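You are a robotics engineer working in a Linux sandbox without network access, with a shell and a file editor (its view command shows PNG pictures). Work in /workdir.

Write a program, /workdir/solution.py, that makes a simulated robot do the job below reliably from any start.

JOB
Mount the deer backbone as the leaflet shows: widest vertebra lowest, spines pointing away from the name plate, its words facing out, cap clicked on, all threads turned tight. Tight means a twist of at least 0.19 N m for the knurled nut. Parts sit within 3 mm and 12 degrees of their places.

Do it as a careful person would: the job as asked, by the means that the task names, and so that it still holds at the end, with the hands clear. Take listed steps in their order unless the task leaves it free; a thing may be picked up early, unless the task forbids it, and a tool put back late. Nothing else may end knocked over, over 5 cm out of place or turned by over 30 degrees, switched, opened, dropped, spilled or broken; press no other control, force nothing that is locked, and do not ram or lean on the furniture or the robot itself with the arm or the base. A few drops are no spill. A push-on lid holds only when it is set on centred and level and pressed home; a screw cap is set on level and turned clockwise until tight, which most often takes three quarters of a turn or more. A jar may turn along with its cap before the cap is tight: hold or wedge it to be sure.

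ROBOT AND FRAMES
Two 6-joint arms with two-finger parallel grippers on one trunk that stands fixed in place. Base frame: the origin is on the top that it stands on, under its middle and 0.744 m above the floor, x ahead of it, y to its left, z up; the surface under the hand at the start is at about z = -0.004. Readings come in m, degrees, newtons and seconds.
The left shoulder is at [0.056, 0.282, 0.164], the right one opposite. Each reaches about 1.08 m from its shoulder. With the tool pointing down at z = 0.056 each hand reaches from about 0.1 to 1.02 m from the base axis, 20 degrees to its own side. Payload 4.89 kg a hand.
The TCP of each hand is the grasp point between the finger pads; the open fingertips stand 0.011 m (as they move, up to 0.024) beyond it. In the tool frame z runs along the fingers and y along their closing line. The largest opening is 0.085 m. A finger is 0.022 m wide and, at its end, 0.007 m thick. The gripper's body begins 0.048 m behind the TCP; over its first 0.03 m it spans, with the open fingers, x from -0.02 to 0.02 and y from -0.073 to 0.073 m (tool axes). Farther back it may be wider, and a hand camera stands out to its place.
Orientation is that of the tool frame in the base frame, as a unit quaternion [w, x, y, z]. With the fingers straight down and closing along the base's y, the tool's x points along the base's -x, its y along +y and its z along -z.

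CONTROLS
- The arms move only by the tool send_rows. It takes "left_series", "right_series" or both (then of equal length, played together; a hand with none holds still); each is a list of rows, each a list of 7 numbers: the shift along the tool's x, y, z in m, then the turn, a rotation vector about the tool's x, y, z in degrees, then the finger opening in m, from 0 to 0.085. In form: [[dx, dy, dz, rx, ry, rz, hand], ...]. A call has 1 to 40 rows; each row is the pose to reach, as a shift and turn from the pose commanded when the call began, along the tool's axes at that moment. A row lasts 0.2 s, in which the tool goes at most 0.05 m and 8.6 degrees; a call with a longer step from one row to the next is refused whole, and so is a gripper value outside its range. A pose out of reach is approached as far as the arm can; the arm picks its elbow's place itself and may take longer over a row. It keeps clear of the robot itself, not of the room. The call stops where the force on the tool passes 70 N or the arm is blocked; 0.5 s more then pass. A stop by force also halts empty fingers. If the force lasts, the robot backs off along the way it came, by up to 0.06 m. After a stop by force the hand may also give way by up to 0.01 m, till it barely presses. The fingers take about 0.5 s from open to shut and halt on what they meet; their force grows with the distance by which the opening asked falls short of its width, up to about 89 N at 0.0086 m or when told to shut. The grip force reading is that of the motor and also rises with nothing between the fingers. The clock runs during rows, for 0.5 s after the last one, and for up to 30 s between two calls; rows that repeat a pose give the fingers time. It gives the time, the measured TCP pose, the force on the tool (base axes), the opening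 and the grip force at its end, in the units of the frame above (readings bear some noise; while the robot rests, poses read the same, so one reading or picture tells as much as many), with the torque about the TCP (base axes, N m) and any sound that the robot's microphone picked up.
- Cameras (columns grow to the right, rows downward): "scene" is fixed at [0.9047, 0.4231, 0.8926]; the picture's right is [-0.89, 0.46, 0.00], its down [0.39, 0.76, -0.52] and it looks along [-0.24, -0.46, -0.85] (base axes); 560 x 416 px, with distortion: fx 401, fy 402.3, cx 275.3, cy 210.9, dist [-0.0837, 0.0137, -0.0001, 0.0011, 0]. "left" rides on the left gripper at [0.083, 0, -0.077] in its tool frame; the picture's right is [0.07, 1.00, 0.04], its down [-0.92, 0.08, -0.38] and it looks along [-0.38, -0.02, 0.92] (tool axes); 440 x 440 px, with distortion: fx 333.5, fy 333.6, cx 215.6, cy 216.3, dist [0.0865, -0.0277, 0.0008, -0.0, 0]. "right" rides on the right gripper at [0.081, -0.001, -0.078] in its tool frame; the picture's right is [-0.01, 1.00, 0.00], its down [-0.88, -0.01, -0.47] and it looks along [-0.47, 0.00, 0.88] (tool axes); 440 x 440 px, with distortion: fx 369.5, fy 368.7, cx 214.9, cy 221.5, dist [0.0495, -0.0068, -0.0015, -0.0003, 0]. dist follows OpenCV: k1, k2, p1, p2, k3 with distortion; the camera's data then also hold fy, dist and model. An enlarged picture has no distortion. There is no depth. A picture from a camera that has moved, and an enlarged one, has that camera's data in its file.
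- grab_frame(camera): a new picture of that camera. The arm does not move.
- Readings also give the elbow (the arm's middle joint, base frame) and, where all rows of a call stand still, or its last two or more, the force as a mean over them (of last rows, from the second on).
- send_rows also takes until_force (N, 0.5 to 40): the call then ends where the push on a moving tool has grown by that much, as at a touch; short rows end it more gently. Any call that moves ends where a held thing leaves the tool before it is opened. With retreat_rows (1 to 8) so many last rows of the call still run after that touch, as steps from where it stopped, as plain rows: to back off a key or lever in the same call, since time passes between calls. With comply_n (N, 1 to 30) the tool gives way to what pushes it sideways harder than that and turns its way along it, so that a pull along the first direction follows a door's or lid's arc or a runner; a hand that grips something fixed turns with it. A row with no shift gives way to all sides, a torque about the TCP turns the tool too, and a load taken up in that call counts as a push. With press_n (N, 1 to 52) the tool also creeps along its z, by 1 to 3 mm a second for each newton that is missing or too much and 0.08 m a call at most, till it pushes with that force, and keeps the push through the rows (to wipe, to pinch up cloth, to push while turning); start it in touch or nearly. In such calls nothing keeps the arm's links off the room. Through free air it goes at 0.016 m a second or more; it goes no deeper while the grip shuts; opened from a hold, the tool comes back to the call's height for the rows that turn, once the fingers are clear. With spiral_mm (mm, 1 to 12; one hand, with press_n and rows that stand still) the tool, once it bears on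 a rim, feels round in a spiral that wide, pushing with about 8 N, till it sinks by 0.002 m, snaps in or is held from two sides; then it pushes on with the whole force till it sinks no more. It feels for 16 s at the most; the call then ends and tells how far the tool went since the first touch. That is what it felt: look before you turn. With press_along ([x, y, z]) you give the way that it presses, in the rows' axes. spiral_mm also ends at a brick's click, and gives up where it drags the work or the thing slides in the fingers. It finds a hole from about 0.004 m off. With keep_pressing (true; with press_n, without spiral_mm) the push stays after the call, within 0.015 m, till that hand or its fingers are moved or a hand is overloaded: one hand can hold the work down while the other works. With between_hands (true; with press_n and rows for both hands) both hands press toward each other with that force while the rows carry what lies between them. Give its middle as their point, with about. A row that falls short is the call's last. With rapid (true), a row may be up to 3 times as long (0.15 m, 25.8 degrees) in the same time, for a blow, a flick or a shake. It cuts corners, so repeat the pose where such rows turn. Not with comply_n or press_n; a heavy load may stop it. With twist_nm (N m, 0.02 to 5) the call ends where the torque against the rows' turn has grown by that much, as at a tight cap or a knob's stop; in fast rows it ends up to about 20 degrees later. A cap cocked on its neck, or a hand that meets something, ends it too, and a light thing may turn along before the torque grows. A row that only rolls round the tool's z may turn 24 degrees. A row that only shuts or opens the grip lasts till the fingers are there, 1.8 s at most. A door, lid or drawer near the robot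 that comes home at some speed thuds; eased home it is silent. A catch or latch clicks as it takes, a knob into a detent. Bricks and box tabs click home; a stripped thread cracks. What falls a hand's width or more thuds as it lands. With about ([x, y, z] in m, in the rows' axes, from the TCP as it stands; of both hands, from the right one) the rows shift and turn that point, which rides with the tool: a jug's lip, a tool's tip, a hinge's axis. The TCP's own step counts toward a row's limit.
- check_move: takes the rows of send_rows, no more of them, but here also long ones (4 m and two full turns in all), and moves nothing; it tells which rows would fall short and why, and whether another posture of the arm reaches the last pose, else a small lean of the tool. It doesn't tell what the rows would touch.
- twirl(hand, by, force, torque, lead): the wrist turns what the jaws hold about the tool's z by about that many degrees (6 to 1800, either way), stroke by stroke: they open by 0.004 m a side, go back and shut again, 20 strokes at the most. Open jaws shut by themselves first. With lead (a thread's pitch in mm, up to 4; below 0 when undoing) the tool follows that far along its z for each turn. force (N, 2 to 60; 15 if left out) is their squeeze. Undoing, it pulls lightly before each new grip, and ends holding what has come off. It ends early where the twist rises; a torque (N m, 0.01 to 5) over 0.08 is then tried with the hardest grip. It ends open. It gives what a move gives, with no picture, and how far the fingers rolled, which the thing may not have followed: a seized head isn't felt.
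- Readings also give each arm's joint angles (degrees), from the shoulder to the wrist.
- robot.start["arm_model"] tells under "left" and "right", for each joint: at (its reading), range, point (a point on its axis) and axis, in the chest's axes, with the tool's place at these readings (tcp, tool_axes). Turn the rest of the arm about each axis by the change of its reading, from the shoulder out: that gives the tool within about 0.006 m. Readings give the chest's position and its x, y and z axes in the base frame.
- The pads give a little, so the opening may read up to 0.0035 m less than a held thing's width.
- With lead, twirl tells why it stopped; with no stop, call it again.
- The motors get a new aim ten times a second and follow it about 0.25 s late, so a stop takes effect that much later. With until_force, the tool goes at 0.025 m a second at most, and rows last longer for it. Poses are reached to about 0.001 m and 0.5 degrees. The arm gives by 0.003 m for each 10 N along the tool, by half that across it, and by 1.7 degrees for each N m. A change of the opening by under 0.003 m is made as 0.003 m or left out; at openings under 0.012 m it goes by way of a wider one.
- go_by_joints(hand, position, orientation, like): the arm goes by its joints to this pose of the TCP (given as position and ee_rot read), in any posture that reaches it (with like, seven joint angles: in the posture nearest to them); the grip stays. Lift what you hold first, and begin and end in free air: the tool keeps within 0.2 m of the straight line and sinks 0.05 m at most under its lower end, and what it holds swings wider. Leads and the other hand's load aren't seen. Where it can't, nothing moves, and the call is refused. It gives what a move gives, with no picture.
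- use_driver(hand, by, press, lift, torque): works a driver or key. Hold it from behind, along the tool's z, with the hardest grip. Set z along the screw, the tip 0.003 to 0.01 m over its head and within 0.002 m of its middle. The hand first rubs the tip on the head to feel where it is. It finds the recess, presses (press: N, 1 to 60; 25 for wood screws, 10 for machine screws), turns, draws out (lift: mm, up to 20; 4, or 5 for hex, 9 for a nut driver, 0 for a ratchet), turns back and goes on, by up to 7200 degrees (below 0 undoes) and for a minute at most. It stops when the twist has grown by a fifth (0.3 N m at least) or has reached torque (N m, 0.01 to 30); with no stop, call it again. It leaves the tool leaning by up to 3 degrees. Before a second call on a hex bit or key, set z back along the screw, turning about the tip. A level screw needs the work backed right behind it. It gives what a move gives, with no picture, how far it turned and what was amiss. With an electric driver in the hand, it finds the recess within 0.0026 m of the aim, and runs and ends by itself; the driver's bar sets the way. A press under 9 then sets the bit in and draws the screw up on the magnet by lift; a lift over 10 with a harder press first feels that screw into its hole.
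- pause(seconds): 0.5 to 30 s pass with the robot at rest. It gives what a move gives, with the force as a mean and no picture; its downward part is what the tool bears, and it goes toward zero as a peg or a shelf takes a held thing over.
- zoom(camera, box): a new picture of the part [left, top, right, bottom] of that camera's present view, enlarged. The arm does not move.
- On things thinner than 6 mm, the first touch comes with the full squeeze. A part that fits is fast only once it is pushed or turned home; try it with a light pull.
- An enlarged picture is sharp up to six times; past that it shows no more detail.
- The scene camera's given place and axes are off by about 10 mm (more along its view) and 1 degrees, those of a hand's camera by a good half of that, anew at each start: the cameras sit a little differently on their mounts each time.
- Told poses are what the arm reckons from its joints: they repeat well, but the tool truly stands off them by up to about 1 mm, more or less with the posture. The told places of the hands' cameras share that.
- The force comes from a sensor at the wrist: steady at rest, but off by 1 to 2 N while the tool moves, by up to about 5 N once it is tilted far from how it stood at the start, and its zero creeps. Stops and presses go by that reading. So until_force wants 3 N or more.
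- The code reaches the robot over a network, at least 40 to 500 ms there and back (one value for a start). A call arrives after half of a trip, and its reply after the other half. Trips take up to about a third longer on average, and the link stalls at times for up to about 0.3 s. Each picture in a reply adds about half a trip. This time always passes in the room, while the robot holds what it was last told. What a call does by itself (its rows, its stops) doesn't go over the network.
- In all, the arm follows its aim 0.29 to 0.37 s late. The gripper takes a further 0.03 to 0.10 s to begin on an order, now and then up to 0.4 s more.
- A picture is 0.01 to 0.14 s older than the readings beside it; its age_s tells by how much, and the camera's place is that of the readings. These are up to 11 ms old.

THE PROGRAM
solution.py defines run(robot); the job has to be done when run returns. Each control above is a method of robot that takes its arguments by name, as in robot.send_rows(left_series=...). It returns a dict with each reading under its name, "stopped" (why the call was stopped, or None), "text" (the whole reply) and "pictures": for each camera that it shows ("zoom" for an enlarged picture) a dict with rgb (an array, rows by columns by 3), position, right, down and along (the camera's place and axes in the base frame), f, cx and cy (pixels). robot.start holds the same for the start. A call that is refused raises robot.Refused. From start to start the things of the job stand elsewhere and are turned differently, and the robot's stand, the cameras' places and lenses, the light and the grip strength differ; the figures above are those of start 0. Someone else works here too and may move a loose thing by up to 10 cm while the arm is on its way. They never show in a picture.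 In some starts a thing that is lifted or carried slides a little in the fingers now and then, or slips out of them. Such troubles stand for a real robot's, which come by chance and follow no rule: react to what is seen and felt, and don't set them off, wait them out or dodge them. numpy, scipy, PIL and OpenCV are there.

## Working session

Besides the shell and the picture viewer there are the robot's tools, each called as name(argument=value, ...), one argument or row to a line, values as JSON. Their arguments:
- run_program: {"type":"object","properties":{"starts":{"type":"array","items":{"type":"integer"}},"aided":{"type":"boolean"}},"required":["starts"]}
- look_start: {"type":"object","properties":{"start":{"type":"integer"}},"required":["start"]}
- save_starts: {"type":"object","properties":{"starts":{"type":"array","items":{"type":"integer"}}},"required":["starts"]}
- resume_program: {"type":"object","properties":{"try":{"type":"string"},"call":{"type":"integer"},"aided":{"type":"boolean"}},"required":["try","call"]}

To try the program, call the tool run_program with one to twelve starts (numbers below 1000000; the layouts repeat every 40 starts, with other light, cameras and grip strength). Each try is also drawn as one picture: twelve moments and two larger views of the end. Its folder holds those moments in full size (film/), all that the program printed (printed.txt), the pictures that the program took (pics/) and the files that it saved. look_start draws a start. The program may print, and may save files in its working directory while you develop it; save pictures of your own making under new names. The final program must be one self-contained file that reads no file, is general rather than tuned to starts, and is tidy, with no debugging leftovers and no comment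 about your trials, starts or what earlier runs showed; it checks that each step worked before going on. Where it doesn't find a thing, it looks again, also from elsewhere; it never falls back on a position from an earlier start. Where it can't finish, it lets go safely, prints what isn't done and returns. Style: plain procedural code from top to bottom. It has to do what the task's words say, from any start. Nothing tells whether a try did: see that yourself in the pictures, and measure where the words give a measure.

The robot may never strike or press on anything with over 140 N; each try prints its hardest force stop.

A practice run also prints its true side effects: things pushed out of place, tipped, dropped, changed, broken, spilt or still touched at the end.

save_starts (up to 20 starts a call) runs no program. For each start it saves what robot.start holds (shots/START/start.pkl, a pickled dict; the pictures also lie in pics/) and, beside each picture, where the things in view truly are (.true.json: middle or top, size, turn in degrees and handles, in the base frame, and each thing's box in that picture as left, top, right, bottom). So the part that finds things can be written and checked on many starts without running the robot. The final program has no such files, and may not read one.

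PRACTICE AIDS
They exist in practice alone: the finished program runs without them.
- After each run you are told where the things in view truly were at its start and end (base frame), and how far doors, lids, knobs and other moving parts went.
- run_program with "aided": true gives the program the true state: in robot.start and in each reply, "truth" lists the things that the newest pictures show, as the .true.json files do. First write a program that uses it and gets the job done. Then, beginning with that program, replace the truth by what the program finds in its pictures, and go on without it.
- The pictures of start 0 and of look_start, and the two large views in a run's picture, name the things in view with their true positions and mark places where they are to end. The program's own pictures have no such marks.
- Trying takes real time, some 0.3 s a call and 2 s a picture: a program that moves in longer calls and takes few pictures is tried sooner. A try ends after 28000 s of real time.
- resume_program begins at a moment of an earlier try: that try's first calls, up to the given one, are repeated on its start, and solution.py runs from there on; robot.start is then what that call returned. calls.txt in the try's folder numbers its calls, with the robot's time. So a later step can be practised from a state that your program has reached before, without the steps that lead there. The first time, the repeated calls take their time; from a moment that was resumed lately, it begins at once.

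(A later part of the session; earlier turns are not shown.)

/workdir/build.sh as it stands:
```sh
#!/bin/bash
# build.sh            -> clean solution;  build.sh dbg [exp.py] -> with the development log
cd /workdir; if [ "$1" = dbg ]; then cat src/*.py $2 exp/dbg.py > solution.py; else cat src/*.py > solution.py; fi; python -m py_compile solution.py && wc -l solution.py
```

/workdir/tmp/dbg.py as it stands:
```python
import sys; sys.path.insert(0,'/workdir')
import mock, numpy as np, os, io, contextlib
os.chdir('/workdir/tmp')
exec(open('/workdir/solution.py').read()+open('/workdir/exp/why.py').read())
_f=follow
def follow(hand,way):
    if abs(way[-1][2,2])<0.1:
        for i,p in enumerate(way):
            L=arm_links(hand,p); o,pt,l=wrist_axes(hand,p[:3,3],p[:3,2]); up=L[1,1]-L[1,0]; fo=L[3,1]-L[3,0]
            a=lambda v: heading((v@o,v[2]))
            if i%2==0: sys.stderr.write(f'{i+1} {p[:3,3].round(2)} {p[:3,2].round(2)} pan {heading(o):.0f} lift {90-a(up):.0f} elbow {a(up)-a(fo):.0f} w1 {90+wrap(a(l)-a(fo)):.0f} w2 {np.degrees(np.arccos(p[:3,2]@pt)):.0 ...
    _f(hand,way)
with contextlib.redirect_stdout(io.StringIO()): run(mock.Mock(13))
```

```bash
cd /workdir && cat src/h_plan.py && cat exp/dbg.py && cat tq.sh
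```

```text
# ---------------------------------------------------------------- choosing a hand and a grasp

# How each kind is set down: the right way, and halfway there from upside down. From halfway, the plate sinks on its back.
ATTITUDES = {kind: [turn(EX, tip) for tip in tips]
             for kind, tips in {'bone': (0, 90), 'disc': (0, 0), 'nut': (0, 90), 'cap': (90, 90), 'plate': (0, -9)}.items()}


def grasp_families(part):
    """For each: where the pads touch, the width there, azimuths, tilts, final tilts, and how far the tips go past in mm."""
    (width, depth, height), mid, all_round = size(part), shift(*middle(part)), range(0, 360, 15)
    return {
        'bone': [(mid, depth, (0, 180), (0, 25, -25, 45, -45, 180), (0,), (height / 2 / MM - 3, 6)),
                 (shift(z=height - 2.5 * MM), 0.027 * state['scale'], (60, 90, 120, 240, 270, 300), (0, 20, -20, 40, -40), (), (4, 1)),
                 (mid @ shift(y=depth / 2 - 4 * MM), 4.4 * MM, (90, 270), (56, -124, 62, -118, 48, -132, 90, -90), (), (3,)),
                 (shift(z=height / 2) @ turn(EX, -90), height, (0, 180), (60, -60), (), (2,))],
        'disc': [(mid, width, all_round, (0, 20, -20), (0,), (6, 3.5, 1.2))],
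        'nut': [(shift(z=0.63 * height), width, all_round, (0, 18, -18, 36, -36, 50, 56, 90), (0,), (5.5, 3.5, 2)),
                (shift(z=0.45 * height), width, all_round, (-124, -128, 180), (), (3.5, 2))],
        'cap': [(shift(z=0.45 * height), width, all_round[::2], (-90, -70, -55, -110, 90, 70, 110, 0, 57, 130, 145, 25, -25),
                 (-90, -70, -55, 0), (5.5, 3.5, 2)),
                (mid @ turn(EX, -90), height, (0, 180), (0, -30, -45, 50), (), (5.5, 3.5, 2)),
                (mid @ turn(EX, -90), height, all_round, (0,), (), (3.5,))],
        'plate': [(shift(z=0.75 * height), width, (-90, 90), (-25, -32, -18, -40, 0, 15, -10, 25, 55),
                   (-25, -32, -18, -40, 55), (7, 1)),
                  (shift(z=0.52 * height), width, (-90, 90), (55, -32, 90), (55,), (-7, 1))],
    }[part['kind']]


def grasps(part):
    """The ways to hold a part, cheapest first. Each gives the tool's pose in the part's frame.

    A grasp is 'final' if the part can be mounted in it; the others only serve to set it down in a better way.
    """
    if 'grasps' not in part:
        kind, options = part['kind'], []
        for number, (touch, span, azimuths, tilts, finals, bites) in enumerate(grasp_families(part)):
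            for azimuth, tilt, bite, aside, slack in itertools.product(azimuths, tilts, bites, (0, 4, -4, 7, -7), (13, 7)):
                pose = touch @ hand_down((0, 0, 0), azimuth, tilt) @ shift(aside * MM, 0, bite * MM - fingertip(span))
                cost = (0.3 * tilts.index(tilt) + 0.8 * bites.index(bite) + 0.25 * abs(aside)
                        + 3 * (kind == 'bone' and abs(aside) > 5) + (slack < 10) + 2 * number + 4 * (bite < 0))
                options.append({'pose': pose, 'width': span, 'gap': span + slack * MM, 'cost': cost,
                                'final': tilt in finals and (kind != 'plate' or azimuth * tilt > 0)})
        part['grasps'] = sorted(options, key=lambda grasp: grasp['cost'])
    return part['grasps']


def floor_room(part, pose, grasp, margin=2.5 * MM):
    """How far the fingertips stay above the board or the table while they close on the part at this pose."""
    points = cloud_of(part, pose)[:, :3]
    error = (points[:, 2] - ground(points, -MM)).min()
    tips = [line([-0.011, y, fingertip(gap)], [0.011, y, fingertip(gap)], 0.004)
            for gap in (grasp['gap'], grasp['width']) for side in (-1, 1) for y in side * (gap / 2 + np.array([0, 0.0075]))]
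    tips = carry(pose @ grasp['pose'], np.vstack(tips))
    return (tips[:, 2] - ground(tips, margin)).min() - (error if -7.5 * MM < error < 3.5 * MM else 0)


def above(pose, height):
    """A tool pose raised between its own fingers: upward, but not along the line on which they close."""
    return shift(*height * unit(EZ - pose[2, 1] * pose[:3, 1])) @ pose


def strain(hand, poses, gap, cloud):
    """How awkward these poses are for the arm; infinite where one is not possible. The leaflet could be moved."""
    room = min(clearance(hand, pose, gap, cloud) for pose in poses)
    roll = abs(wrist_roll(hand, poses[0]))
    if room < 1.5 * MM or roll > ROLL_LIMIT - 9:
        return np.inf
    if not any(waiting_places(OTHER[hand], poses, cloud_of(things['leaflet'], things['leaflet']['pose']), 0.045)):
        return np.inf
    reach = np.linalg.norm(poses[0][:2, 3] - state['shoulder'][hand][:2])
    return (max(0, 5 - room / MM) / 2 + (roll / 160) ** 2 / 2 + 6 * max(0, reach - 0.65) + 0.3 * (hand not in state['stand_z'])
            + 3 * hinders(things['leaflet']['pose'], hand, poses))


def hinders(leaflet_pose, hand, poses):
    cloud = cloud_of(things['leaflet'], leaflet_pose)
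    return any(-1 < clearance(hand, pose, 0.06, cloud) < 1.5 * MM for pose in poses)


def entry(part):
    """Where a part first meets the rod or the slot, in the stand's frame."""
    return shift(*state['scale'] * np.array([0, SLOT_Y, SLOT_TOP] if part['kind'] == 'plate' else [0, 0, ROD_TOP]))


def way_down(part, grasp_pose):
    """How far the hand can take a part down from its entry: to its seat, or till the rod nears the palm."""
    way = entry(part)[2, 3] - seat(part)[2, 3]
    if part['name'] not in STACK:
        return way
    overhang = max(0, fingertip(size(part)[1]) - grasp_pose[2, 3] + 1.5 * MM)
    return min(way - overhang - (NUT_THREAD + MM) * (part['kind'] == 'nut'), 0.043 + grasp_pose[2, 3])


def spying(part, pose):
    """From the tool's pose at the entry, a pose from which its camera sees both the part and its goal."""
    aside = -0.028 * (part['kind'] != 'plate' and lean(-pose[:3, 2]) < 35) * pose[:3, 0] * [1, 1, 0]
    aside -= {'bone': 0.018, 'plate': 0.005}.get(part['kind'], 0) * things['stand']['pose'][:3, 1]
    return shift(*(aside + (0.022 if part['kind'] == 'plate' else 0.014) * EZ)) @ pose


def mounting_poses(part, grasp_pose, spin):
    pose = things['stand']['pose'] @ entry(part) @ turn(EZ, spin) @ grasp_pose
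    return [shift(z=-way_down(part, grasp_pose)) @ pose, spying(part, pose)]


def picking_poses(pose, grasp):
    return [pose @ grasp['pose'], above(pose @ grasp['pose'], 0.06)]


def suits(part, pose, grasp):
    """Whether the hand is above the part and off the ground. For a flat plate, the fingertips have to reach the ground."""
    hand = pose @ grasp['pose']
    least, most = (0.2 * MM, 2 * MM) if is_flat_plate(part, pose) else (1.4 * MM, 1)
    return lean(-hand[:3, 2]) <= 65 and abs(hand[2, 1]) <= 0.4 and least < floor_room(part, pose, grasp) < most


def picking_cost(hand, part, pose, grasp, cloud):
    if not suits(part, pose, grasp):
        return np.inf
    failures = sum(hand == earlier and apart(tried, grasp['pose'])[1] < 20 for earlier, tried in part['failed'])
    cloud = np.vstack([cloud, cloud_of(part, pose)])
    change = part['seen_by'][-1:] == [OTHER[hand]]
    return grasp['cost'] + 1.5 * failures + 0.5 * change + strain(hand, picking_poses(pose, grasp), grasp['gap'], cloud)


def mounting_plan(part, pose, endings):
    """The best way to take the part from this pose straight to the stand; None if there is none."""
    cloud, best = obstacles(part['name'], *part['movable']), None
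    at_stand = obstacles(*PARTS, *part['movable'], 'stand') if part['name'] in STACK else cloud
    for (number, grasp), hand in itertools.product(enumerate(grasps(part)), HANDS):
        limit = best['cost'] if best else 30
        cost = picking_cost(hand, part, pose, grasp, cloud) if grasp['final'] and grasp['cost'] < limit else np.inf
        if cost >= limit:
            continue
        if (number, hand) not in endings:
            endings[number, hand] = min((strain(hand, mounting_poses(part, grasp['pose'], spin), grasp['gap'], at_stand), spin)
                                        for spin in range(0, 360 if part['kind'] in ROUND else 1, 20))
        ending, spin = endings[number, hand]
        if cost + ending < limit:
            best = {'cost': cost + ending, 'hand': hand, 'grasp': grasp, 'spin': spin,
                    'poses': picking_poses(pose, grasp) + mounting_poses(part, grasp['pose'], spin)}
    return best


def free_rests(part, near, attitude):
    """Poses in which the part could rest on the board in this attitude, in the roomiest places near a point."""
    board, cloud = things['board'], obstacles(part['name'])
    places = carry(board['pose'], [[x, y, 0] for x in np.arange(-0.32, 0.33, 0.04) for y in (-0.08, -0.04, 0, 0.04, 0.08)])
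    room = (cdist(places[:, :2], cloud[:, :2]) - cloud[:, 3] - 0.3 * np.minimum(cloud[:, 2], 0.25)).min(1)
    order = np.argsort(0.15 * np.linalg.norm(places - near, axis=1) - np.minimum(room, 0.1))
    rest = attitude @ shift(*-middle(part))
    rest, chosen = shift(z=-cloud_of(part, rest)[:, 2].min()) @ rest, []
    for place in places[order][room[order] > 0.025]:
        if len(chosen) < 6 and all(np.linalg.norm(place - centre(part, rests[0])) > 0.1 for rests in chosen):
            rests = [upright(place, yaw) @ rest for yaw in range(0, 360, 30)]
            if rests := [pose for pose in rests if cloud_distance(cloud_of(part, pose), cloud) > 0.012]:
                chosen.append(rests)
    return chosen


def spun(part, rest, grasp):
    """A round part's rest, turned about its own axis so that the hand is on top if it lies on its side."""
    return rest @ turn(EZ, 90 - heading(-grasp['pose'][:3, 2])) if part['kind'] in ROUND else rest


def picks(part, pose, rest, cloud, count):
    """The first few ways to take the part at this pose that also serve to bring it to this rest: cost, hand and grasp."""
    found = ((picking_cost(hand, part, pose, grasp, cloud), hand, grasp) for grasp in grasps(part)
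             if suits(part, pose, grasp) and suits(part, spun(part, rest, grasp), grasp) for hand in HANDS)
    return sorted(itertools.islice((pick for pick in found if pick[0] < 30), count), key=lambda pick: pick[0])


def moving_plan(part, attitude, onward_cost):
    """A way to set the part down in this attitude where it can be taken better; None if there is none."""
    cloud, places = obstacles(part['name'], *part['movable']), free_rests(part, centre(part), attitude)
    ways = picks(part, part['pose'], places[0][0], cloud, 40) if places else []
    for rests in places if ways else []:
        best = None
        for rest in rests:
            onward = onward_cost(rest)
            for cost, hand, grasp in ways:
                limit, goal = best['cost'] if best else 60, spun(part, rest, grasp)
                cost += 4 + onward
                cost += picking_cost(hand, part, goal, grasp, cloud) - grasp['cost'] if cost < limit else 0
                if cost < limit:
                    best = {'cost': cost, 'hand': hand, 'grasp': grasp, 'rest': goal,
                            'poses': picking_poses(part['pose'], grasp) + picking_poses(goal, grasp)}
        if best:
            return best
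    return None


def make_plan(part):
    """The best way to deal with the part; None if there is none.

    A part that lies upside down is righted in two steps. It may first have to be turned to face another way.
    """
    pose, endings, (right, halfway) = part['pose'], {}, ATTITUDES[part['kind']]

    def mounting_cost(rest):
        return (mounting_plan(part, rest, endings) or {'cost': np.inf})['cost']

    def tipping_cost(attitude, rest):
        ways = picks(part, rest, shift(z=0.2) @ attitude, obstacles(part['name'], *part['movable']), 4)
        return ways[0][0] if ways else np.inf

    if is_upside_down(part, pose):
        attitude, plans = halfway, [moving_plan(part, halfway, functools.partial(tipping_cost, right))]
    else:
        attitude, plans = right, [mounting_plan(part, pose, endings)]
        if not plans[0] or plans[0]['cost'] > 12:
            plans.append(moving_plan(part, right, mounting_cost))
    if not any(plans) and abs(lean(pose[:3, 2]) - lean(attitude[:3, 2])) > 20:
        return moving_plan(part, frame(pose[:3, :3]), functools.partial(tipping_cost, attitude))
    return min(filter(None, plans), key=lambda plan: plan['cost'], default=None)




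# ---------------------------------------------------------------- development log
import pickle, time, traceback
np.set_printoptions(precision=2, suppress=True, linewidth=200)
DBG = {'views': [], 'lines': [], 't': 0.0, 'truth': None, 'depth': 0, 'stack': [], 'calls': 0, 'fits': []}


def say(*a):
    DBG['lines'].append(f"{DBG['t']:7.1f} c{DBG['calls']:<4d}" + '  ' * DBG['depth'] + ' '.join(map(str, a)))
    with open('log.txt', 'a') as f:
        f.write(DBG['lines'][-1] + '\n')


def brief(x):
    if isinstance(x, np.ndarray) and x.shape == (4, 4):
        return f'<{x[0,3]*1000:.1f} {x[1,3]*1000:.1f} {x[2,3]*1000:.1f} y{heading(x[:3,0]):.1f} l{lean(x[:3,2]):.1f}>'
    if isinstance(x, dict):
        if 'rgb' in x: return f"view{x.get('n')}"
        if 'kind' in x: return x.get('name') or f"{x['kind']}{x['rank']}"
        return '{' + ' '.join(f'{k}={brief(v)}' for k, v in x.items() if k != 'poses') + '}'
    if isinstance(x, (list, tuple)): return '[' + ' '.join(brief(v) for v in x[:4]) + (' ..]' if len(x) > 4 else ']')
    if isinstance(x, (float, np.floating)): return f'{x:.4f}'
    if isinstance(x, np.ndarray): return str(x.round(4).tolist()) if x.size < 20 else f'array{x.shape}'
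    return str(x)


def lean_things():
    return {n: {**{k: v for k, v in t.items() if k != 'grasps'}, 'failed': list(t.get('failed', []))} for n, t in things.items()}


_call = call
def call(name, **a):
    DBG['calls'] += 1
    r = _call(name, **a)
    if r.get('truth') and r.get('pictures'): DBG['truth'] = r['truth']
    DBG['t'] = r.get('t', DBG['t'])
    if name == 'check_move' and 'fall short' in r['text']: say('CHECK', r['text'][:200])
    if name == 'send_rows':
        h = 'left' if 'left_series' in a else 'right'
        say('.', h[0], len(a[h + '_series']), {k: v for k, v in a.items() if 'series' not in k} or '', brief(tool(h)), f"g{state['gap'][h]*1000:.1f}/{opening(h)*1000:.1f}",
            'G', r[h + '_grip_force'], 'F', r[h + '_wrist_force'], 'Q', r[h + '_ft_torque'][2], r.get('heard') or '', (r['stopped'] or '')[:70], f"other {r[OTHER[h] + '_wrist_force']}" if np.abs(r[OTHER[h] + '_wrist_force']).max() > 6 else '',
            {k: v for k, v in r.items() if not k.startswith(('left_', 'right_', 'chest', 'stopped')) and 'joints allow' not in k and k not in ('t', 'text', 'pictures', 'truth', 'heard')} or '')
    return r


_take = take
def take(*a, **k):
    v = _take(*a, **k)
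    v['n'] = len(DBG['views'])
    keep = {key: v[key] for key in ('hand', 'f', 'told', 'centre', 'tool', 'gap', 'n')}
    keep.update(png=cv2.imencode('.png', v['rgb'])[1], tag='/'.join(DBG['stack'][-2:]), truth=DBG['truth'], t=DBG['t'], scale=state['scale'],
                correction=dict(state['correction']), board_z=state['board_z'], stand_z=dict(state['stand_z']),
                things=lean_things())
    DBG['views'].append(keep)
    return v


_fit = fit
def fit(thing, guess, views, doubt, reach=0.0, others=(), *a, **k):
    r = _fit(thing, guess, views, doubt, reach, others, *a, **k)
    if not {'recognise', 'find_leaflet'} & set(DBG['stack']):
        say('fit', brief(thing), [v['n'] for v in views], brief(guess), '->', brief(r[0]), r[1].round(2))
        DBG['fits'].append(dict(thing={'kind': thing['kind'], 'rank': thing['rank']}, guess=guess, pose=r[0], support=r[1], views=[v['n'] for v in views], by=DBG['stack'][-1],
                                doubt=doubt, reach=reach, others=[({'kind': t['kind'], 'rank': t['rank']}, p) for t, p in others]))
    return r


_search = search
def search(*names):
    if DBG.get(names, 0) >= 2: raise Trouble('given up')
    try:
        return _search(*names)
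    except Trouble as e:
        DBG[names] = DBG.get(names, 0) + ('not found' in str(e))
        raise


_go = go
def go(hand, goal, *a):
    DBG['go'] = (hand, goal, *a)
    r = _go(hand, goal, *a)
    DBG['nogo'] = 0 if r else DBG.get('nogo', 0) + 1
    if DBG['nogo'] == 8:
        say('STUCK', hand, brief(goal))
        pickle.dump((DBG.get('go'), {k: v for k, v in state.items() if k not in ('robot', 'lens')}, lean_things()), open(f"noway{DBG['calls']}.pkl", 'wb'))
    return r


def traced(name):
    inner = globals()[name]
    def outer(*a, **k):
        say(name, *map(brief, a)); DBG['depth'] += 1; DBG['stack'].append(name); cpu = time.process_time()
        try:
            r = inner(*a, **k)
            say('=', name, brief(r), f'cpu {time.process_time() - cpu:.1f}')
            return r
        except Trouble as e:
            say('TROUBLE', e)
            if not hasattr(e, 'kept') and any(w in str(e) for w in ('free way', 'no hand', 'cannot get', 'no room')):
                e.kept = True
                pickle.dump((DBG.get('go'), {k: v for k, v in state.items() if k not in ('robot', 'lens')}, lean_things()), open(f"noway{DBG['calls']}.pkl", 'wb'))
            raise
        finally:
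            DBG['depth'] -= 1; DBG['stack'].pop()
    globals()[name] = outer


for _n in '''overview find_board find_leaflet look_for uncover_board scan recognise calibrate survey refit_board make_plan moving_plan measure_leaflet move_leaflet slide_leaflet leaflet_refuge look_closely
    measure_hold pick_up set_down set_aside measure_stand measure_nut line_up insert check_seat try_mounting hover_over_rod steadying_poses steady_stand turn_nut bear_down tighten_nut click_cap press_on press_plate
    thread is_seated better_stand move_stand put_leaflet_back finish stand_back'''.split():
    if _n in globals(): traced(_n)

_run = run
def run(robot):
    open('log.txt', 'w').close()
    try:
        _run(robot)
    except Exception:
        print('\n'.join(l for l in traceback.format_exc().split('\n') if l.strip(' ~^') and 'outer' not in l and 'inner' not in l)[-700:])
    finally:
        fixed = {k: state[k] for k in ('shoulder', 'mount')}
        fixed['lens'] = {h: {k: (np.zeros_like(x) if k == 'rgb' else x) for k, x in p.items() if k in ('rgb', 'f', 'cx', 'cy', 'dist')} for h, p in state['lens'].items()}
        pickle.dump(dict({k: DBG[k] for k in ('views', 'fits')}, fixed=fixed, things=lean_things()), open('log.pkl', 'wb'))
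        print('t', DBG['t'], 'calls', DBG['calls'], 'views', len(DBG['views']), 'cpu', round(time.process_time()))
#!/bin/bash
# tq.sh RUN_START...: tightening and cap press traces
for r in "$@"; do d=runs/${r%_*}_start${r#*_}; echo "== $r"
python - $d <<'P'
import re,sys
mode=None; out=''
for l in open(sys.argv[1]+'/log.txt'):
    if re.search(r'\d +tighten_nut',l): mode='spin'; out+='\n T:'; n=0
    if re.search(r'\d +click_cap',l): mode='cap0'; out+='\n C:'
    if re.search(r' bear_down',l) and '=' not in l and mode in('spin','cap0'):
        out+=f' strokes {n} G{g} ' if mode=='spin' else ''; mode={'spin':'t','cap0':'c'}[mode]; p0=p
    if '= tighten' in l or '= click_cap' in l: mode=None
    q=re.search(r' \. [lr] (\d+) (.*?)<([-\d.]+) ([-\d.]+) ([-\d.]+).* G ([\d.]+) F \[(.*?)\] Q ([-\d.]+) (\w*)',l)
    if q:
        p=[float(q[k]) for k in (3,4,5)]; F=eval(q[7]); g=q[6]
        if mode=='spin' and 'twist' in l: n+=1
        if mode=='t' and q[1]=='3' and p[2]<p0[2]+3: out+=f'{p[2]-p0[2]:.1f}/{F[2]:.0f}/{q[8]} '
        if mode=='c' and q[1]=='1' and (F[2]>50 or q[9] or 28<F[2]<33): out+=f'({p[0]-p0[0]:.1f},{p[1]-p0[1]:.1f},{p[2]-p0[2]:.1f})F{F[0]:.0f},{F[1]:.0f},{F[2]:.0f}{q[9]} '
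print(out[1:])
P
done
```

```bash
cd /workdir && ./build.sh dbg && grep -n "leaflet\|TROUBLE" tmp/s4000/log.txt | head -20
```

```text
2604 solution.py
849:  828.7 c611 put_leaflet_back
850:  828.7 c611   measure_leaflet
854:  838.2 c619     = measure_leaflet None cpu 0.9
855:  838.2 c619   = put_leaflet_back None cpu 0.9
```

run_program(
  starts=[57,97,137,177],
)

```text
start 57: the program ran to its end; ended at 1633 s after 895 calls; force stops 0; side effects: none; picture: runs/049_start57/film.png
truly, at the start (base frame, m): slate specimen stand middle [0.391, 0.048, 0.122], turned -33.0 degrees; loin vertebra middle [0.705, -0.297, 0.016], turned 154.0 degrees; cork disc middle [0.364, 0.195, 0.012], turned -29.0 degrees; loin vertebra middle [0.615, -0.092, 0.016], turned -54.0 degrees; cork disc middle [0.327, 0.243, 0.012], turned -45.0 degrees; loin vertebra middle [0.515, -0.194, 0.015], turned 155.0 degrees; cork disc middle [0.285, 0.289, 0.012], turned -38.0 degrees; loin vertebra middle [0.549, -0.299, 0.015], turned 48.0 degrees; cork disc middle [0.316, 0.155, 0.012], turned 117.0 degrees; loin vertebra middle [0.69, -0.2, 0.014], turned -110.0 degrees; cork disc middle [0.276, 0.194, 0.012], turned -28.0 degrees; loin vertebra middle [0.557, -0.022, 0.014], turned 164.0 degrees; knurled nut middle [0.348, -0.133, 0.009], turned -7.0 degrees; acorn cap middle [0.208, 0.145, 0.009], turned -177.0 degrees; backbone leaflet middle [0.253, -0.31, 0.138], turned 87.0 degrees; backbone project board middle [0.431, -0.03, 0.002], turned 132.0 degrees
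truly, at the end (base frame, m): slate specimen stand middle [0.391, 0.048, 0.122], turned -32.0 degrees; loin vertebra middle [0.398, 0.06, 0.046], turned -32.0 degrees; loin vertebra middle [0.398, 0.06, 0.079], turned -32.0 degrees; loin vertebra middle [0.399, 0.061, 0.112], turned -32.0 degrees; cork disc middle [0.39, 0.049, 0.189], turned -51.0 degrees; loin vertebra middle [0.399, 0.061, 0.143], turned -32.0 degrees; loin vertebra middle [0.399, 0.062, 0.174], turned -30.0 degrees; loin vertebra middle [0.399, 0.062, 0.203], turned -32.0 degrees; name plate middle [0.37, 0.014, 0.039], turned -32.0 degrees; knurled nut middle [0.391, 0.048, 0.221], turned -101.0 degrees; acorn cap middle [0.391, 0.048, 0.243], turned -117.0 degrees
The backbone is mounted.
t 1632.9 calls 895 views 303 cpu 468

start 97: the program ran to its end; ended at 1184 s after 741 calls; force stops 0; side effects: none; picture: runs/049_start97/film.png
truly, at the start (base frame, m): slate specimen stand middle [0.391, 0.048, 0.122], turned -33.0 degrees; loin vertebra middle [0.705, -0.297, 0.016], turned 154.0 degrees; cork disc middle [0.364, 0.195, 0.012], turned -29.0 degrees; loin vertebra middle [0.615, -0.092, 0.016], turned -54.0 degrees; cork disc middle [0.327, 0.243, 0.012], turned -45.0 degrees; loin vertebra middle [0.515, -0.194, 0.015], turned 155.0 degrees; cork disc middle [0.285, 0.289, 0.012], turned -38.0 degrees; loin vertebra middle [0.549, -0.299, 0.015], turned 48.0 degrees; cork disc middle [0.316, 0.155, 0.012], turned 117.0 degrees; loin vertebra middle [0.69, -0.2, 0.014], turned -110.0 degrees; cork disc middle [0.276, 0.194, 0.012], turned -28.0 degrees; loin vertebra middle [0.557, -0.022, 0.014], turned 164.0 degrees; name plate middle [0.439,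 0.136, 0.017], turned -48.0 degrees; knurled nut middle [0.362, -0.126, 0.009], turned -44.0 degrees; backbone project board middle [0.431, -0.03, 0.002], turned 132.0 degrees; backbone leaflet middle [0.262, -0.272, 0.131], turned 101.0 degrees
truly, at the end (base frame, m): slate specimen stand middle [0.392, 0.048, 0.122], turned -33.0 degrees; loin vertebra middle [0.399, 0.06, 0.046], turned -30.0 degrees; loin vertebra middle [0.399, 0.061, 0.079], turned -28.0 degrees; cork disc middle [0.392, 0.048, 0.159], turned -63.0 degrees; loin vertebra middle [0.4, 0.061, 0.112], turned -32.0 degrees; cork disc middle [0.392, 0.048, 0.189], turned -63.0 degrees; loin vertebra middle [0.4, 0.061, 0.143], turned -31.0 degrees; loin vertebra middle [0.4, 0.061, 0.174], turned -31.0 degrees; loin vertebra middle [0.401, 0.062, 0.203], turned -33.0 degrees; name plate middle [0.37, 0.015, 0.039], turned -33.0 degrees; knurled nut middle [0.392, 0.048, 0.221], turned -63.0 degrees; acorn cap middle [0.392, 0.048, 0.243], turned -68.0 degrees
The backbone is mounted.
t 1183.6 calls 741 views 212 cpu 271

start 137: the program ran to its end; ended at 1453 s after 805 calls; force stops 0; side effects: none; picture: runs/049_start137/film.png
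truly, at the start (base frame, m): slate specimen stand middle [0.391, 0.048, 0.122], turned -32.0 degrees; loin vertebra middle [0.705, -0.296, 0.016], turned 154.0 degrees; cork disc middle [0.364, 0.195, 0.012], turned -29.0 degrees; loin vertebra middle [0.615, -0.092, 0.016], turned -54.0 degrees; cork disc middle [0.327, 0.243, 0.012], turned -45.0 degrees; loin vertebra middle [0.515, -0.194, 0.015], turned 155.0 degrees; cork disc middle [0.285, 0.289, 0.012], turned -38.0 degrees; loin vertebra middle [0.549, -0.299, 0.015], turned 48.0 degrees; cork disc middle [0.316, 0.155, 0.012], turned 117.0 degrees; loin vertebra middle [0.69, -0.2, 0.014], turned -110.0 degrees; cork disc middle [0.276, 0.194, 0.012], turned -28.0 degrees; loin vertebra middle [0.557, -0.022, 0.014], turned 164.0 degrees; name plate middle [0.439, 0.136, 0.017], turned -48.0 degrees; knurled nut middle [0.362, -0.127, 0.009], turned -49.0 degrees; acorn cap middle [0.208, 0.145, 0.009], turned -177.0 degrees; backbone leaflet middle [0.233, -0.292, 0.136], turned 84.0 degrees
truly, at the end (base frame, m): slate specimen stand middle [0.392, 0.048, 0.122], turned -32.0 degrees; loin vertebra middle [0.399, 0.06, 0.046], turned -32.0 degrees; cork disc middle [0.391, 0.048, 0.096], turned -41.0 degrees; loin vertebra middle [0.399, 0.06, 0.079], turned -32.0 degrees; cork disc middle [0.392, 0.048, 0.159], turned -60.0 degrees; loin vertebra middle [0.399, 0.06, 0.112], turned -31.0 degrees; cork disc middle [0.392, 0.048, 0.189], turned -61.0 degrees; loin vertebra middle [0.399, 0.061, 0.143], turned -31.0 degrees; cork disc middle [0.392, 0.048, 0.063], turned 104.0 degrees; loin vertebra middle [0.4, 0.061, 0.174], turned -32.0 degrees; cork disc middle [0.391, 0.048, 0.128], turned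 -49.0 degrees; loin vertebra middle [0.4, 0.062, 0.203], turned -33.0 degrees; name plate middle [0.371, 0.014, 0.039], turned -32.0 degrees; knurled nut middle [0.392, 0.048, 0.221], turned -143.0 degrees; acorn cap middle [0.392, 0.048, 0.243], turned -118.0 degrees
The backbone is mounted.
t 1453.3 calls 805 views 261 cpu 374

start 177: the program ran to its end; ended at 1725 s after 844 calls; force stops 0; side effects: none; picture: runs/049_start177/film.png
truly, at the start (base frame, m): slate specimen stand middle [0.391, 0.048, 0.122], turned -32.0 degrees; loin vertebra middle [0.705, -0.296, 0.016], turned 154.0 degrees; cork disc middle [0.364, 0.195, 0.012], turned -29.0 degrees; loin vertebra middle [0.615, -0.092, 0.016], turned -54.0 degrees; cork disc middle [0.327, 0.243, 0.012], turned -45.0 degrees; loin vertebra middle [0.515, -0.194, 0.015], turned 155.0 degrees; cork disc middle [0.285, 0.289, 0.012], turned -38.0 degrees; loin vertebra middle [0.549, -0.299, 0.015], turned 48.0 degrees; cork disc middle [0.316, 0.155, 0.012], turned 117.0 degrees; loin vertebra middle [0.69, -0.2, 0.014], turned -110.0 degrees; cork disc middle [0.276, 0.194, 0.012], turned -28.0 degrees; loin vertebra middle [0.557, -0.022, 0.014], turned 164.0 degrees; name plate middle [0.439, 0.136, 0.017], turned -48.0 degrees; knurled nut middle [0.345, -0.136, 0.009], turned -7.0 degrees; acorn cap middle [0.208, 0.145, 0.009], turned -177.0 degrees; backbone project board middle [0.431, -0.03, 0.002], turned 132.0 degrees
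truly, at the end (base frame, m): slate specimen stand middle [0.392, 0.048, 0.122], turned -32.0 degrees; loin vertebra middle [0.399, 0.059, 0.046], turned -32.0 degrees; loin vertebra middle [0.399, 0.06, 0.079], turned -31.0 degrees; cork disc middle [0.392, 0.047, 0.159], turned -71.0 degrees; loin vertebra middle [0.4, 0.06, 0.112], turned -32.0 degrees; cork disc middle [0.392, 0.047, 0.189], turned -52.0 degrees; loin vertebra middle [0.4, 0.06, 0.143], turned -33.0 degrees; loin vertebra middle [0.4, 0.061, 0.174], turned -33.0 degrees; loin vertebra middle [0.401, 0.061, 0.203], turned -32.0 degrees; name plate middle [0.371, 0.014, 0.039], turned -32.0 degrees; knurled nut middle [0.392, 0.048, 0.221], turned -87.0 degrees; acorn cap middle [0.392, 0.048, 0.243], turned -121.0 degrees
The backbone is mounted.
t 1724.8 calls 844 views 285 cpu 437
```

```bash
cd /workdir; for s in 57 97 137 177; do echo "=== $s"; grep -n "leaflet\|TROUBLE\|STUCK\|uncover\|CHECK" runs/049_start$s/log.txt | cut -c1-190 | head -50; done; ./tq.sh 049_57 049_97 049_137 049_177
```

```text
=== 57
10:    8.0 c4       find_leaflet [view0 view1]
11:    8.0 c4         = find_leaflet <343.7 -296.4 7.6 y87.3 l2.9> cpu 1.1
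318:  483.6 c202   find_leaflet [view0 view2 view19 view33 ..] <343.7 -296.4 7.6 y87.3 l2.9>
319:  483.6 c202     = find_leaflet <348.3 -305.3 7.8 y87.7 l2.9> cpu 6.2
328:  483.6 c202   leaflet_refuge {cost=3.8680 hand=right grasp={pose=<0.0 13.2 23.3 y0.0 l180.0> width=0.0522 gap=0.0652 cost=0.0000 final=True} spin=0} 1
329:  483.6 c202     = leaflet_refuge <465.9 -360.8 -6.5 y132.1 l0.0> cpu 6.6
330:  483.6 c202   move_leaflet <465.9 -360.8 -6.5 y132.1 l0.0>
331:  483.6 c202     slide_leaflet [<348.3 -305.3 7.8 y87.7 l2.9> <363.0 -312.2 -6.5 y93.2 l0.0> <377.7 -319.2 -6.5 y98.8 l0.0> <392.4 -326.1 -6.5 y104.3 l0.0> ..]
340:  548.5 c212       measure_leaflet
343:  554.6 c218         find_leaflet [view145 view146] <468.1 -361.2 -6.5 y132.1 l0.0>
344:  554.6 c218           = find_leaflet <466.6 -360.7 -6.5 y132.5 l0.0> cpu 0.4
345:  554.6 c218         = measure_leaflet None cpu 1.3
346:  554.6 c218       = slide_leaflet None cpu 1.9
347:  554.6 c218     = move_leaflet None cpu 2.1
1559: 1574.4 c863 put_leaflet_back
1560: 1574.4 c863   measure_leaflet
1565: 1589.5 c873     find_leaflet [view299 view300] <466.6 -360.7 -6.5 y132.5 l0.0>
1566: 1589.5 c873       = find_leaflet <466.7 -360.7 -6.5 y132.5 l0.0> cpu 0.5
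1567: 1589.5 c873     = measure_leaflet None cpu 1.9
1568: 1589.5 c873   move_leaflet <348.3 -305.3 -6.5 y87.7 l0.0>
1569: 1589.5 c873     slide_leaflet [<466.7 -360.7 -6.5 y132.5 l0.0> <451.9 -353.7 -6.5 y126.9 l0.0> <437.1 -346.8 -6.5 y121.3 l0.0> <422.3 -339.9 -6.5 y115.7 l0.0> ..]
1578: 1614.5 c883       measure_leaflet
1582: 1625.4 c891         find_leaflet [view301 view302] <349.5 -305.7 -6.5 y87.4 l0.0>
1583: 1625.4 c891           = find_leaflet <343.7 -304.9 -6.5 y88.4 l0.0> cpu 0.4
1584: 1625.4 c891         = measure_leaflet None cpu 1.3
1585: 1625.4 c891       = slide_leaflet None cpu 2.0
1586: 1625.4 c891     = move_leaflet None cpu 2.2
1587: 1625.4 c891   = put_leaflet_back None cpu 4.3
=== 97
10:    7.5 c4       find_leaflet [view0 view1]
11:    7.5 c4         = find_leaflet <360.6 -245.0 -2.3 y101.2 l1.5> cpu 1.1
141:  191.6 c95    find_leaflet [view0 view2 view19 view33 ..] <360.6 -245.0 -2.3 y101.2 l1.5>
142:  191.6 c95      = find_leaflet <356.4 -253.4 -2.3 y100.8 l1.5> cpu 2.0
1259: 1022.9 c650   leaflet_refuge {cost=3.9935 hand=right grasp={pose=<0.0 -5.3 33.9 y-90.0 l155.0> width=0.0559 gap=0.0689 cost=0.0000 final=True} spin=0} 1
1260: 1022.9 c650     = leaflet_refuge <356.4 -253.4 -5.7 y132.1 l0.0> cpu 3.3
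1261: 1022.9 c650   move_leaflet <356.4 -253.4 -5.7 y132.1 l0.0>
1262: 1022.9 c650     slide_leaflet [<356.4 -253.4 -2.3 y100.8 l1.5> <356.4 -253.4 -5.7 y106.0 l0.0> <356.4 -253.4 -5.7 y111.2 l0.0> <356.4 -253.4 -5.7 y116.4 l0.0> ..]
1271: 1052.6 c660       measure_leaflet
1277: 1073.2 c672         find_leaflet [view198 view199] <357.3 -254.0 -5.7 y132.1 l0.0>
1278: 1073.2 c672           = find_leaflet <353.5 -255.9 -5.7 y132.0 l0.0> cpu 0.4
1279: 1073.2 c672         = measure_leaflet None cpu 5.1
1280: 1073.2 c672       = slide_leaflet None cpu 6.4
1281: 1073.2 c672     = move_leaflet None cpu 6.7
1357: 1130.9 c709 put_leaflet_back
1358: 1130.9 c709   measure_leaflet
1363: 1142.9 c719     find_leaflet [view208 view209] <353.5 -255.9 -5.7 y132.0 l0.0>
1364: 1142.9 c719       = find_leaflet <353.2 -255.6 -5.7 y131.9 l0.0> cpu 0.5
1365: 1142.9 c719     = measure_leaflet None cpu 1.6
1366: 1142.9 c719   move_leaflet <356.4 -253.4 -5.7 y100.8 l0.0>
1367: 1142.9 c719     slide_leaflet [<353.2 -255.6 -5.7 y131.9 l0.0> <353.7 -255.3 -5.7 y126.7 l0.0> <354.3 -254.9 -5.7 y121.5 l0.0> <354.8 -254.5 -5.7 y116.3 l0.0> ..]
1376: 1164.2 c729       measure_leaflet
1380: 1174.1 c737         find_leaflet [view210 view211] <358.3 -253.3 -5.7 y100.7 l0.0>
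1381: 1174.1 c737           = find_leaflet <351.0 -253.3 -5.7 y101.8 l0.0> cpu 0.5
1382: 1174.1 c737         = measure_leaflet None cpu 1.3
1383: 1174.1 c737       = slide_leaflet None cpu 2.2
1384: 1174.1 c737     = move_leaflet None cpu 2.5
1385: 1174.1 c737   = put_leaflet_back None cpu 4.4
=== 137
10:    7.9 c4       find_leaflet [view0 view1]
11:    7.9 c4         = find_leaflet <338.3 -301.6 12.9 y84.4 l6.5> cpu 1.0
253:  385.2 c165   find_leaflet [view0 view2 view19 view33 ..] <338.3 -301.6 12.9 y84.4 l6.5>
254:  385.2 c165     = find_leaflet <344.9 -301.3 17.8 y85.1 l6.5> cpu 5.6
263:  385.2 c165   leaflet_refuge {cost=3.8806 hand=right grasp={pose=<0.0 13.2 23.3 y0.0 l180.0> width=0.0522 gap=0.0652 cost=0.0000 final=True} spin=0} 1
264:  385.2 c165     = leaflet_refuge <482.0 -392.9 -6.2 y132.2 l0.0> cpu 15.2
265:  385.2 c165   move_leaflet <482.0 -392.9 -6.2 y132.2 l0.0>
266:  385.2 c165     slide_leaflet [<344.9 -301.3 17.8 y85.1 l6.5> <362.0 -312.7 -6.2 y91.0 l0.0> <379.2 -324.2 -6.2 y96.9 l0.0> <396.3 -335.6 -6.2 y102.7 l0.0> ..]
275:  442.9 c175       measure_leaflet
278:  450.1 c181         find_leaflet [view114 view115] <482.1 -394.1 -6.2 y132.2 l0.0>
279:  450.1 c181           = find_leaflet <483.1 -393.9 -6.2 y132.5 l0.0> cpu 0.4
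280:  450.1 c181         = measure_leaflet None cpu 2.6
281:  450.1 c181       = slide_leaflet None cpu 3.3
282:  450.1 c181     = move_leaflet None cpu 3.7
1432: 1393.7 c773 put_leaflet_back
1433: 1393.7 c773   measure_leaflet
1438: 1409.0 c783     find_leaflet [view257 view258] <483.1 -393.9 -6.2 y132.5 l0.0>
1439: 1409.0 c783       = find_leaflet <482.8 -394.3 -6.2 y132.5 l0.0> cpu 0.4
1440: 1409.0 c783     = measure_leaflet None cpu 1.9
1441: 1409.0 c783   move_leaflet <344.9 -301.3 -6.2 y85.1 l0.0>
1442: 1409.0 c783     slide_leaflet [<482.8 -394.3 -6.2 y132.5 l0.0> <465.6 -382.7 -6.2 y126.6 l0.0> <448.3 -371.1 -6.2 y120.6 l0.0> <431.1 -359.4 -6.2 y114.7 l0.0> ..]
1451: 1435.0 c793       measure_leaflet
1455: 1445.7 c801         find_leaflet [view259 view260] <346.2 -299.9 -6.2 y85.2 l0.0>
1456: 1445.7 c801           = find_leaflet <341.5 -299.8 -6.2 y85.7 l0.0> cpu 0.5
1457: 1445.7 c801         = measure_leaflet None cpu 1.3
1458: 1445.7 c801       = slide_leaflet None cpu 2.3
1459: 1445.7 c801     = move_leaflet None cpu 2.7
1460: 1445.7 c801   = put_leaflet_back None cpu 4.9
=== 177
10:    8.3 c4       find_leaflet [view0 view1]
11:    8.3 c4         = find_leaflet <344.4 -303.0 25.1 y89.3 l6.9> cpu 1.0
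300:  486.3 c195   find_leaflet [view0 view2 view19 view33 ..] <344.4 -303.0 25.1 y89.3 l6.9>
301:  486.3 c195     = find_leaflet <340.9 -305.0 20.3 y89.5 l6.9> cpu 7.6
310:  486.3 c195   leaflet_refuge {cost=3.8776 hand=right grasp={pose=<0.0 13.1 23.3 y0.0 l180.0> width=0.0521 gap=0.0651 cost=0.0000 final=True} spin=0} 1
311:  486.3 c195     = leaflet_refuge <477.7 -397.1 -5.8 y132.0 l0.0> cpu 14.1
312:  486.3 c195   move_leaflet <477.7 -397.1 -5.8 y132.0 l0.0>
313:  486.3 c195     slide_leaflet [<340.9 -305.0 20.3 y89.5 l6.9> <358.0 -316.5 -5.8 y94.8 l0.0> <375.1 -328.0 -5.8 y100.1 l0.0> <392.2 -339.6 -5.8 y105.5 l0.0> ..]
322:  543.5 c205       measure_leaflet
325:  551.7 c211         find_leaflet [view135 view136] <481.2 -398.9 -5.8 y132.2 l0.0>
326:  551.7 c211           = find_leaflet <480.5 -400.2 -5.8 y132.6 l0.0> cpu 0.4
327:  551.7 c211         = measure_leaflet None cpu 2.6
328:  551.7 c211       = slide_leaflet None cpu 3.3
329:  551.7 c211     = move_leaflet None cpu 3.6
1474: 1591.3 c792 put_leaflet_back
1475: 1591.3 c792   measure_leaflet
1480: 1613.0 c802     find_leaflet [view279 view280] <480.5 -400.2 -5.8 y132.6 l0.0>
1481: 1613.0 c802       = find_leaflet <479.9 -399.8 -5.8 y132.5 l0.0> cpu 0.5
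1482: 1613.0 c802     = measure_leaflet None cpu 4.8
1483: 1613.0 c802   move_leaflet <340.9 -305.0 -5.8 y89.5 l0.0>
1484: 1613.0 c802     slide_leaflet [<479.9 -399.8 -5.8 y132.5 l0.0> <493.8 -387.4 -5.8 y132.2 l0.0> <507.7 -375.0 -5.8 y131.9 l0.0> <492.1 -357.6 -5.8 y131.9 l0.0> ..]
1493: 1646.9 c812       measure_leaflet
1497: 1658.1 c820         find_leaflet [view281 view282] <444.0 -305.0 -5.8 y131.8 l0.0>
1498: 1658.1 c820           = find_leaflet <453.2 -316.2 -5.8 y131.8 l0.0> cpu 0.4
1499: 1658.1 c820         = measure_leaflet None cpu 1.4
1500: 1658.1 c820       = slide_leaflet None cpu 2.3
1501: 1658.1 c820     slide_leaflet [<453.2 -316.2 -5.8 y131.8 l0.0> <439.2 -314.8 -5.8 y126.5 l0.0> <425.1 -313.4 -5.8 y121.2 l0.0> <411.1 -312.0 -5.8 y115.9 l0.0> ..]
1511: 1704.5 c832       measure_leaflet
1515: 1716.3 c840         find_leaflet [view283 view284] <342.2 -304.9 -5.8 y89.4 l0.0>
1516: 1716.3 c840           = find_leaflet <336.8 -305.8 -5.8 y90.1 l0.0> cpu 0.4
1517: 1716.3 c840         = measure_leaflet None cpu 1.1
1518: 1716.3 c840       = slide_leaflet None cpu 14.4
1519: 1716.3 c840     = move_leaflet None cpu 23.1
1520: 1716.3 c840   = put_leaflet_back None cpu 34.1
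== 049_57
 T: strokes 8 G69.3 0.0/0/0.13 0.0/0/0.15 0.0/0/0.18 -0.1/0/0.23 -0.1/1/0.27 -0.1/0/0.26 -0.1/0/0.29 -0.1/0/-0.15 
 C:(0.7,0.5,-1.3)F-2,-2,28snap 
== 049_97
 T: strokes 8 G42.0 0.0/0/0.12 0.0/-0/0.16 0.0/-0/0.2 0.0/-1/0.23 0.0/-0/0.27 0.0/-0/0.29 0.0/-1/-0.16 
 C:(0.3,0.2,-1.4)F-3,-4,16snap 
== 049_137
 T: strokes 8 G84.9 0.0/2/0.18 0.0/2/0.19 0.0/2/0.23 0.0/2/0.28 0.0/2/0.29 0.0/2/-0.01 
 C:(1.1,0.5,-1.8)F-1,-2,24snap 
== 049_177
 T: strokes 8 G93.2 -0.1/0/0.12 -0.1/0/0.1 -0.1/0/0.22 -0.3/-0/0.21 -0.2/0/0.3 0.0/1/0.36 -0.1/-0/-0.06 
 C:(0.4,0.3,-1.6)F-2,1,16snap 
```

View /workdir/runs/049_start57/film.png

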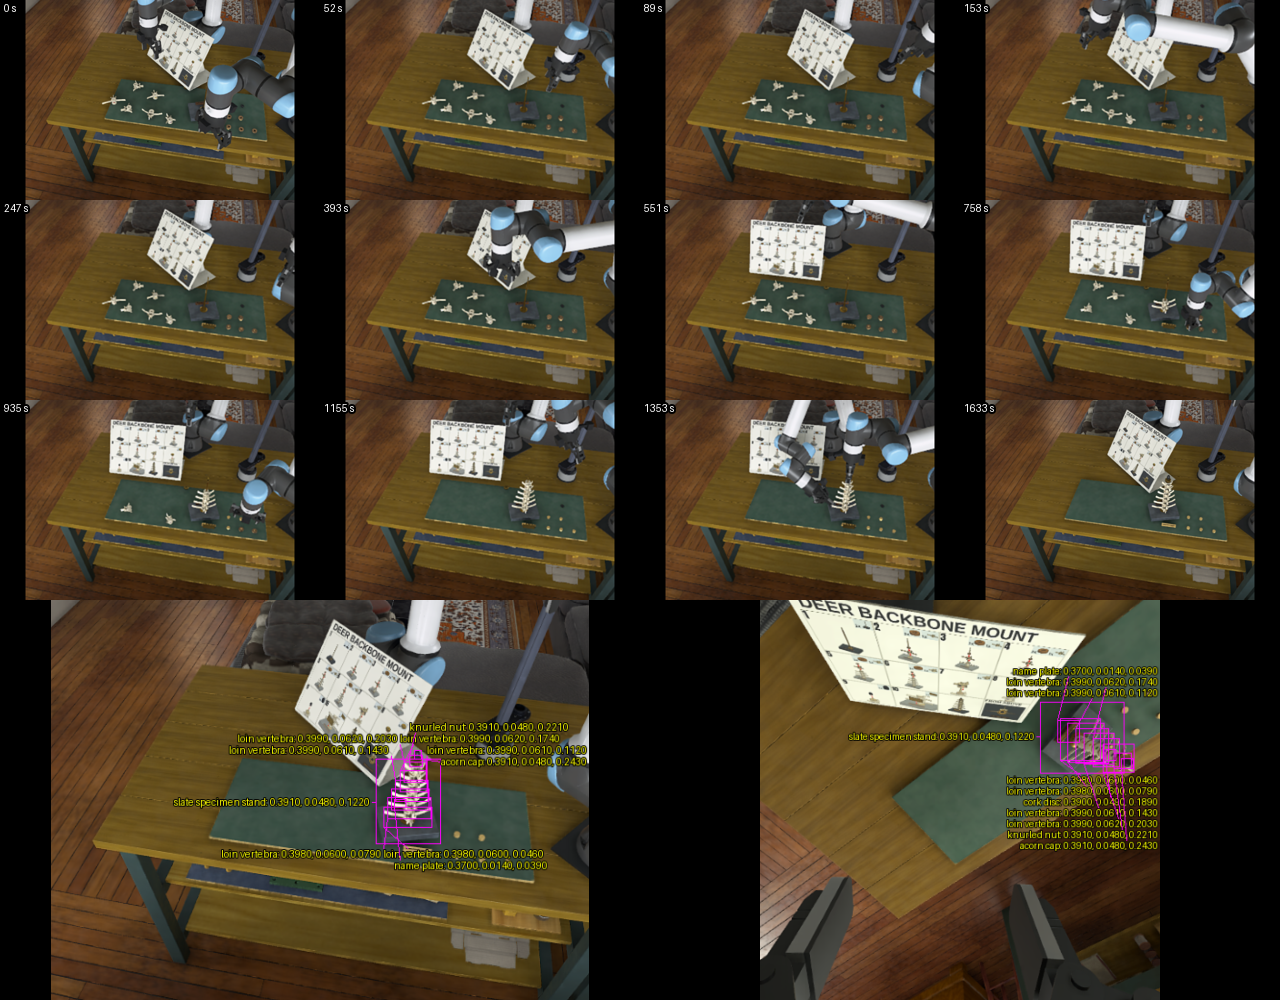

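```bash
cd /workdir && ./build.sh && python -m pyflakes solution.py 2>/dev/null; grep -n -i "trial\|debug\|pickle\|open(\|truth\|layout\|earlier start\|TODO" solution.py; cat src/a_base.py | head -60
```

```text
2479 solution.py
import bisect
import functools
import itertools

import cv2
import numpy as np
from numpy.lib.stride_tricks import sliding_window_view
from scipy import ndimage
from scipy.spatial import ConvexHull
from scipy.spatial.distance import cdist
from scipy.spatial.transform import Rotation

HANDS = ('left', 'right')
OTHER = {'left': 'right', 'right': 'left'}
SIDE = {'left': 1.0, 'right': -1.0}
EX, EY, EZ = np.eye(3)
MM = 0.001

# What the program has learnt so far: the robot's readings and calibration, and the things by name.
state = {}
things = {}


class Trouble(Exception):
    """A step did not work out."""


# ---------------------------------------------------------------- geometry

def frame(rotation=np.eye(3), position=(0, 0, 0)):
    pose = np.eye(4)
    pose[:3, :3], pose[:3, 3] = rotation, position
    return pose


def shift(x=0.0, y=0.0, z=0.0):
    return frame(position=(x, y, z))


def turn(axis, degrees):
    return frame(cv2.Rodrigues(np.asarray(axis, float) * np.radians(degrees))[0])


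def inverse(pose):
    return frame(pose[:3, :3].T, -pose[:3, :3].T @ pose[:3, 3])


def carry(pose, points):
    return np.asarray(points) @ pose[:3, :3].T + pose[:3, 3]


def unit(vector):
    return vector / np.maximum(np.linalg.norm(vector, axis=-1, keepdims=True), 1e-12)


def cross(a, b):
    return np.array([a[1] * b[2] - a[2] * b[1], a[2] * b[0] - a[0] * b[2], a[0] * b[1] - a[1] * b[0]])


def wrap(degrees):
```

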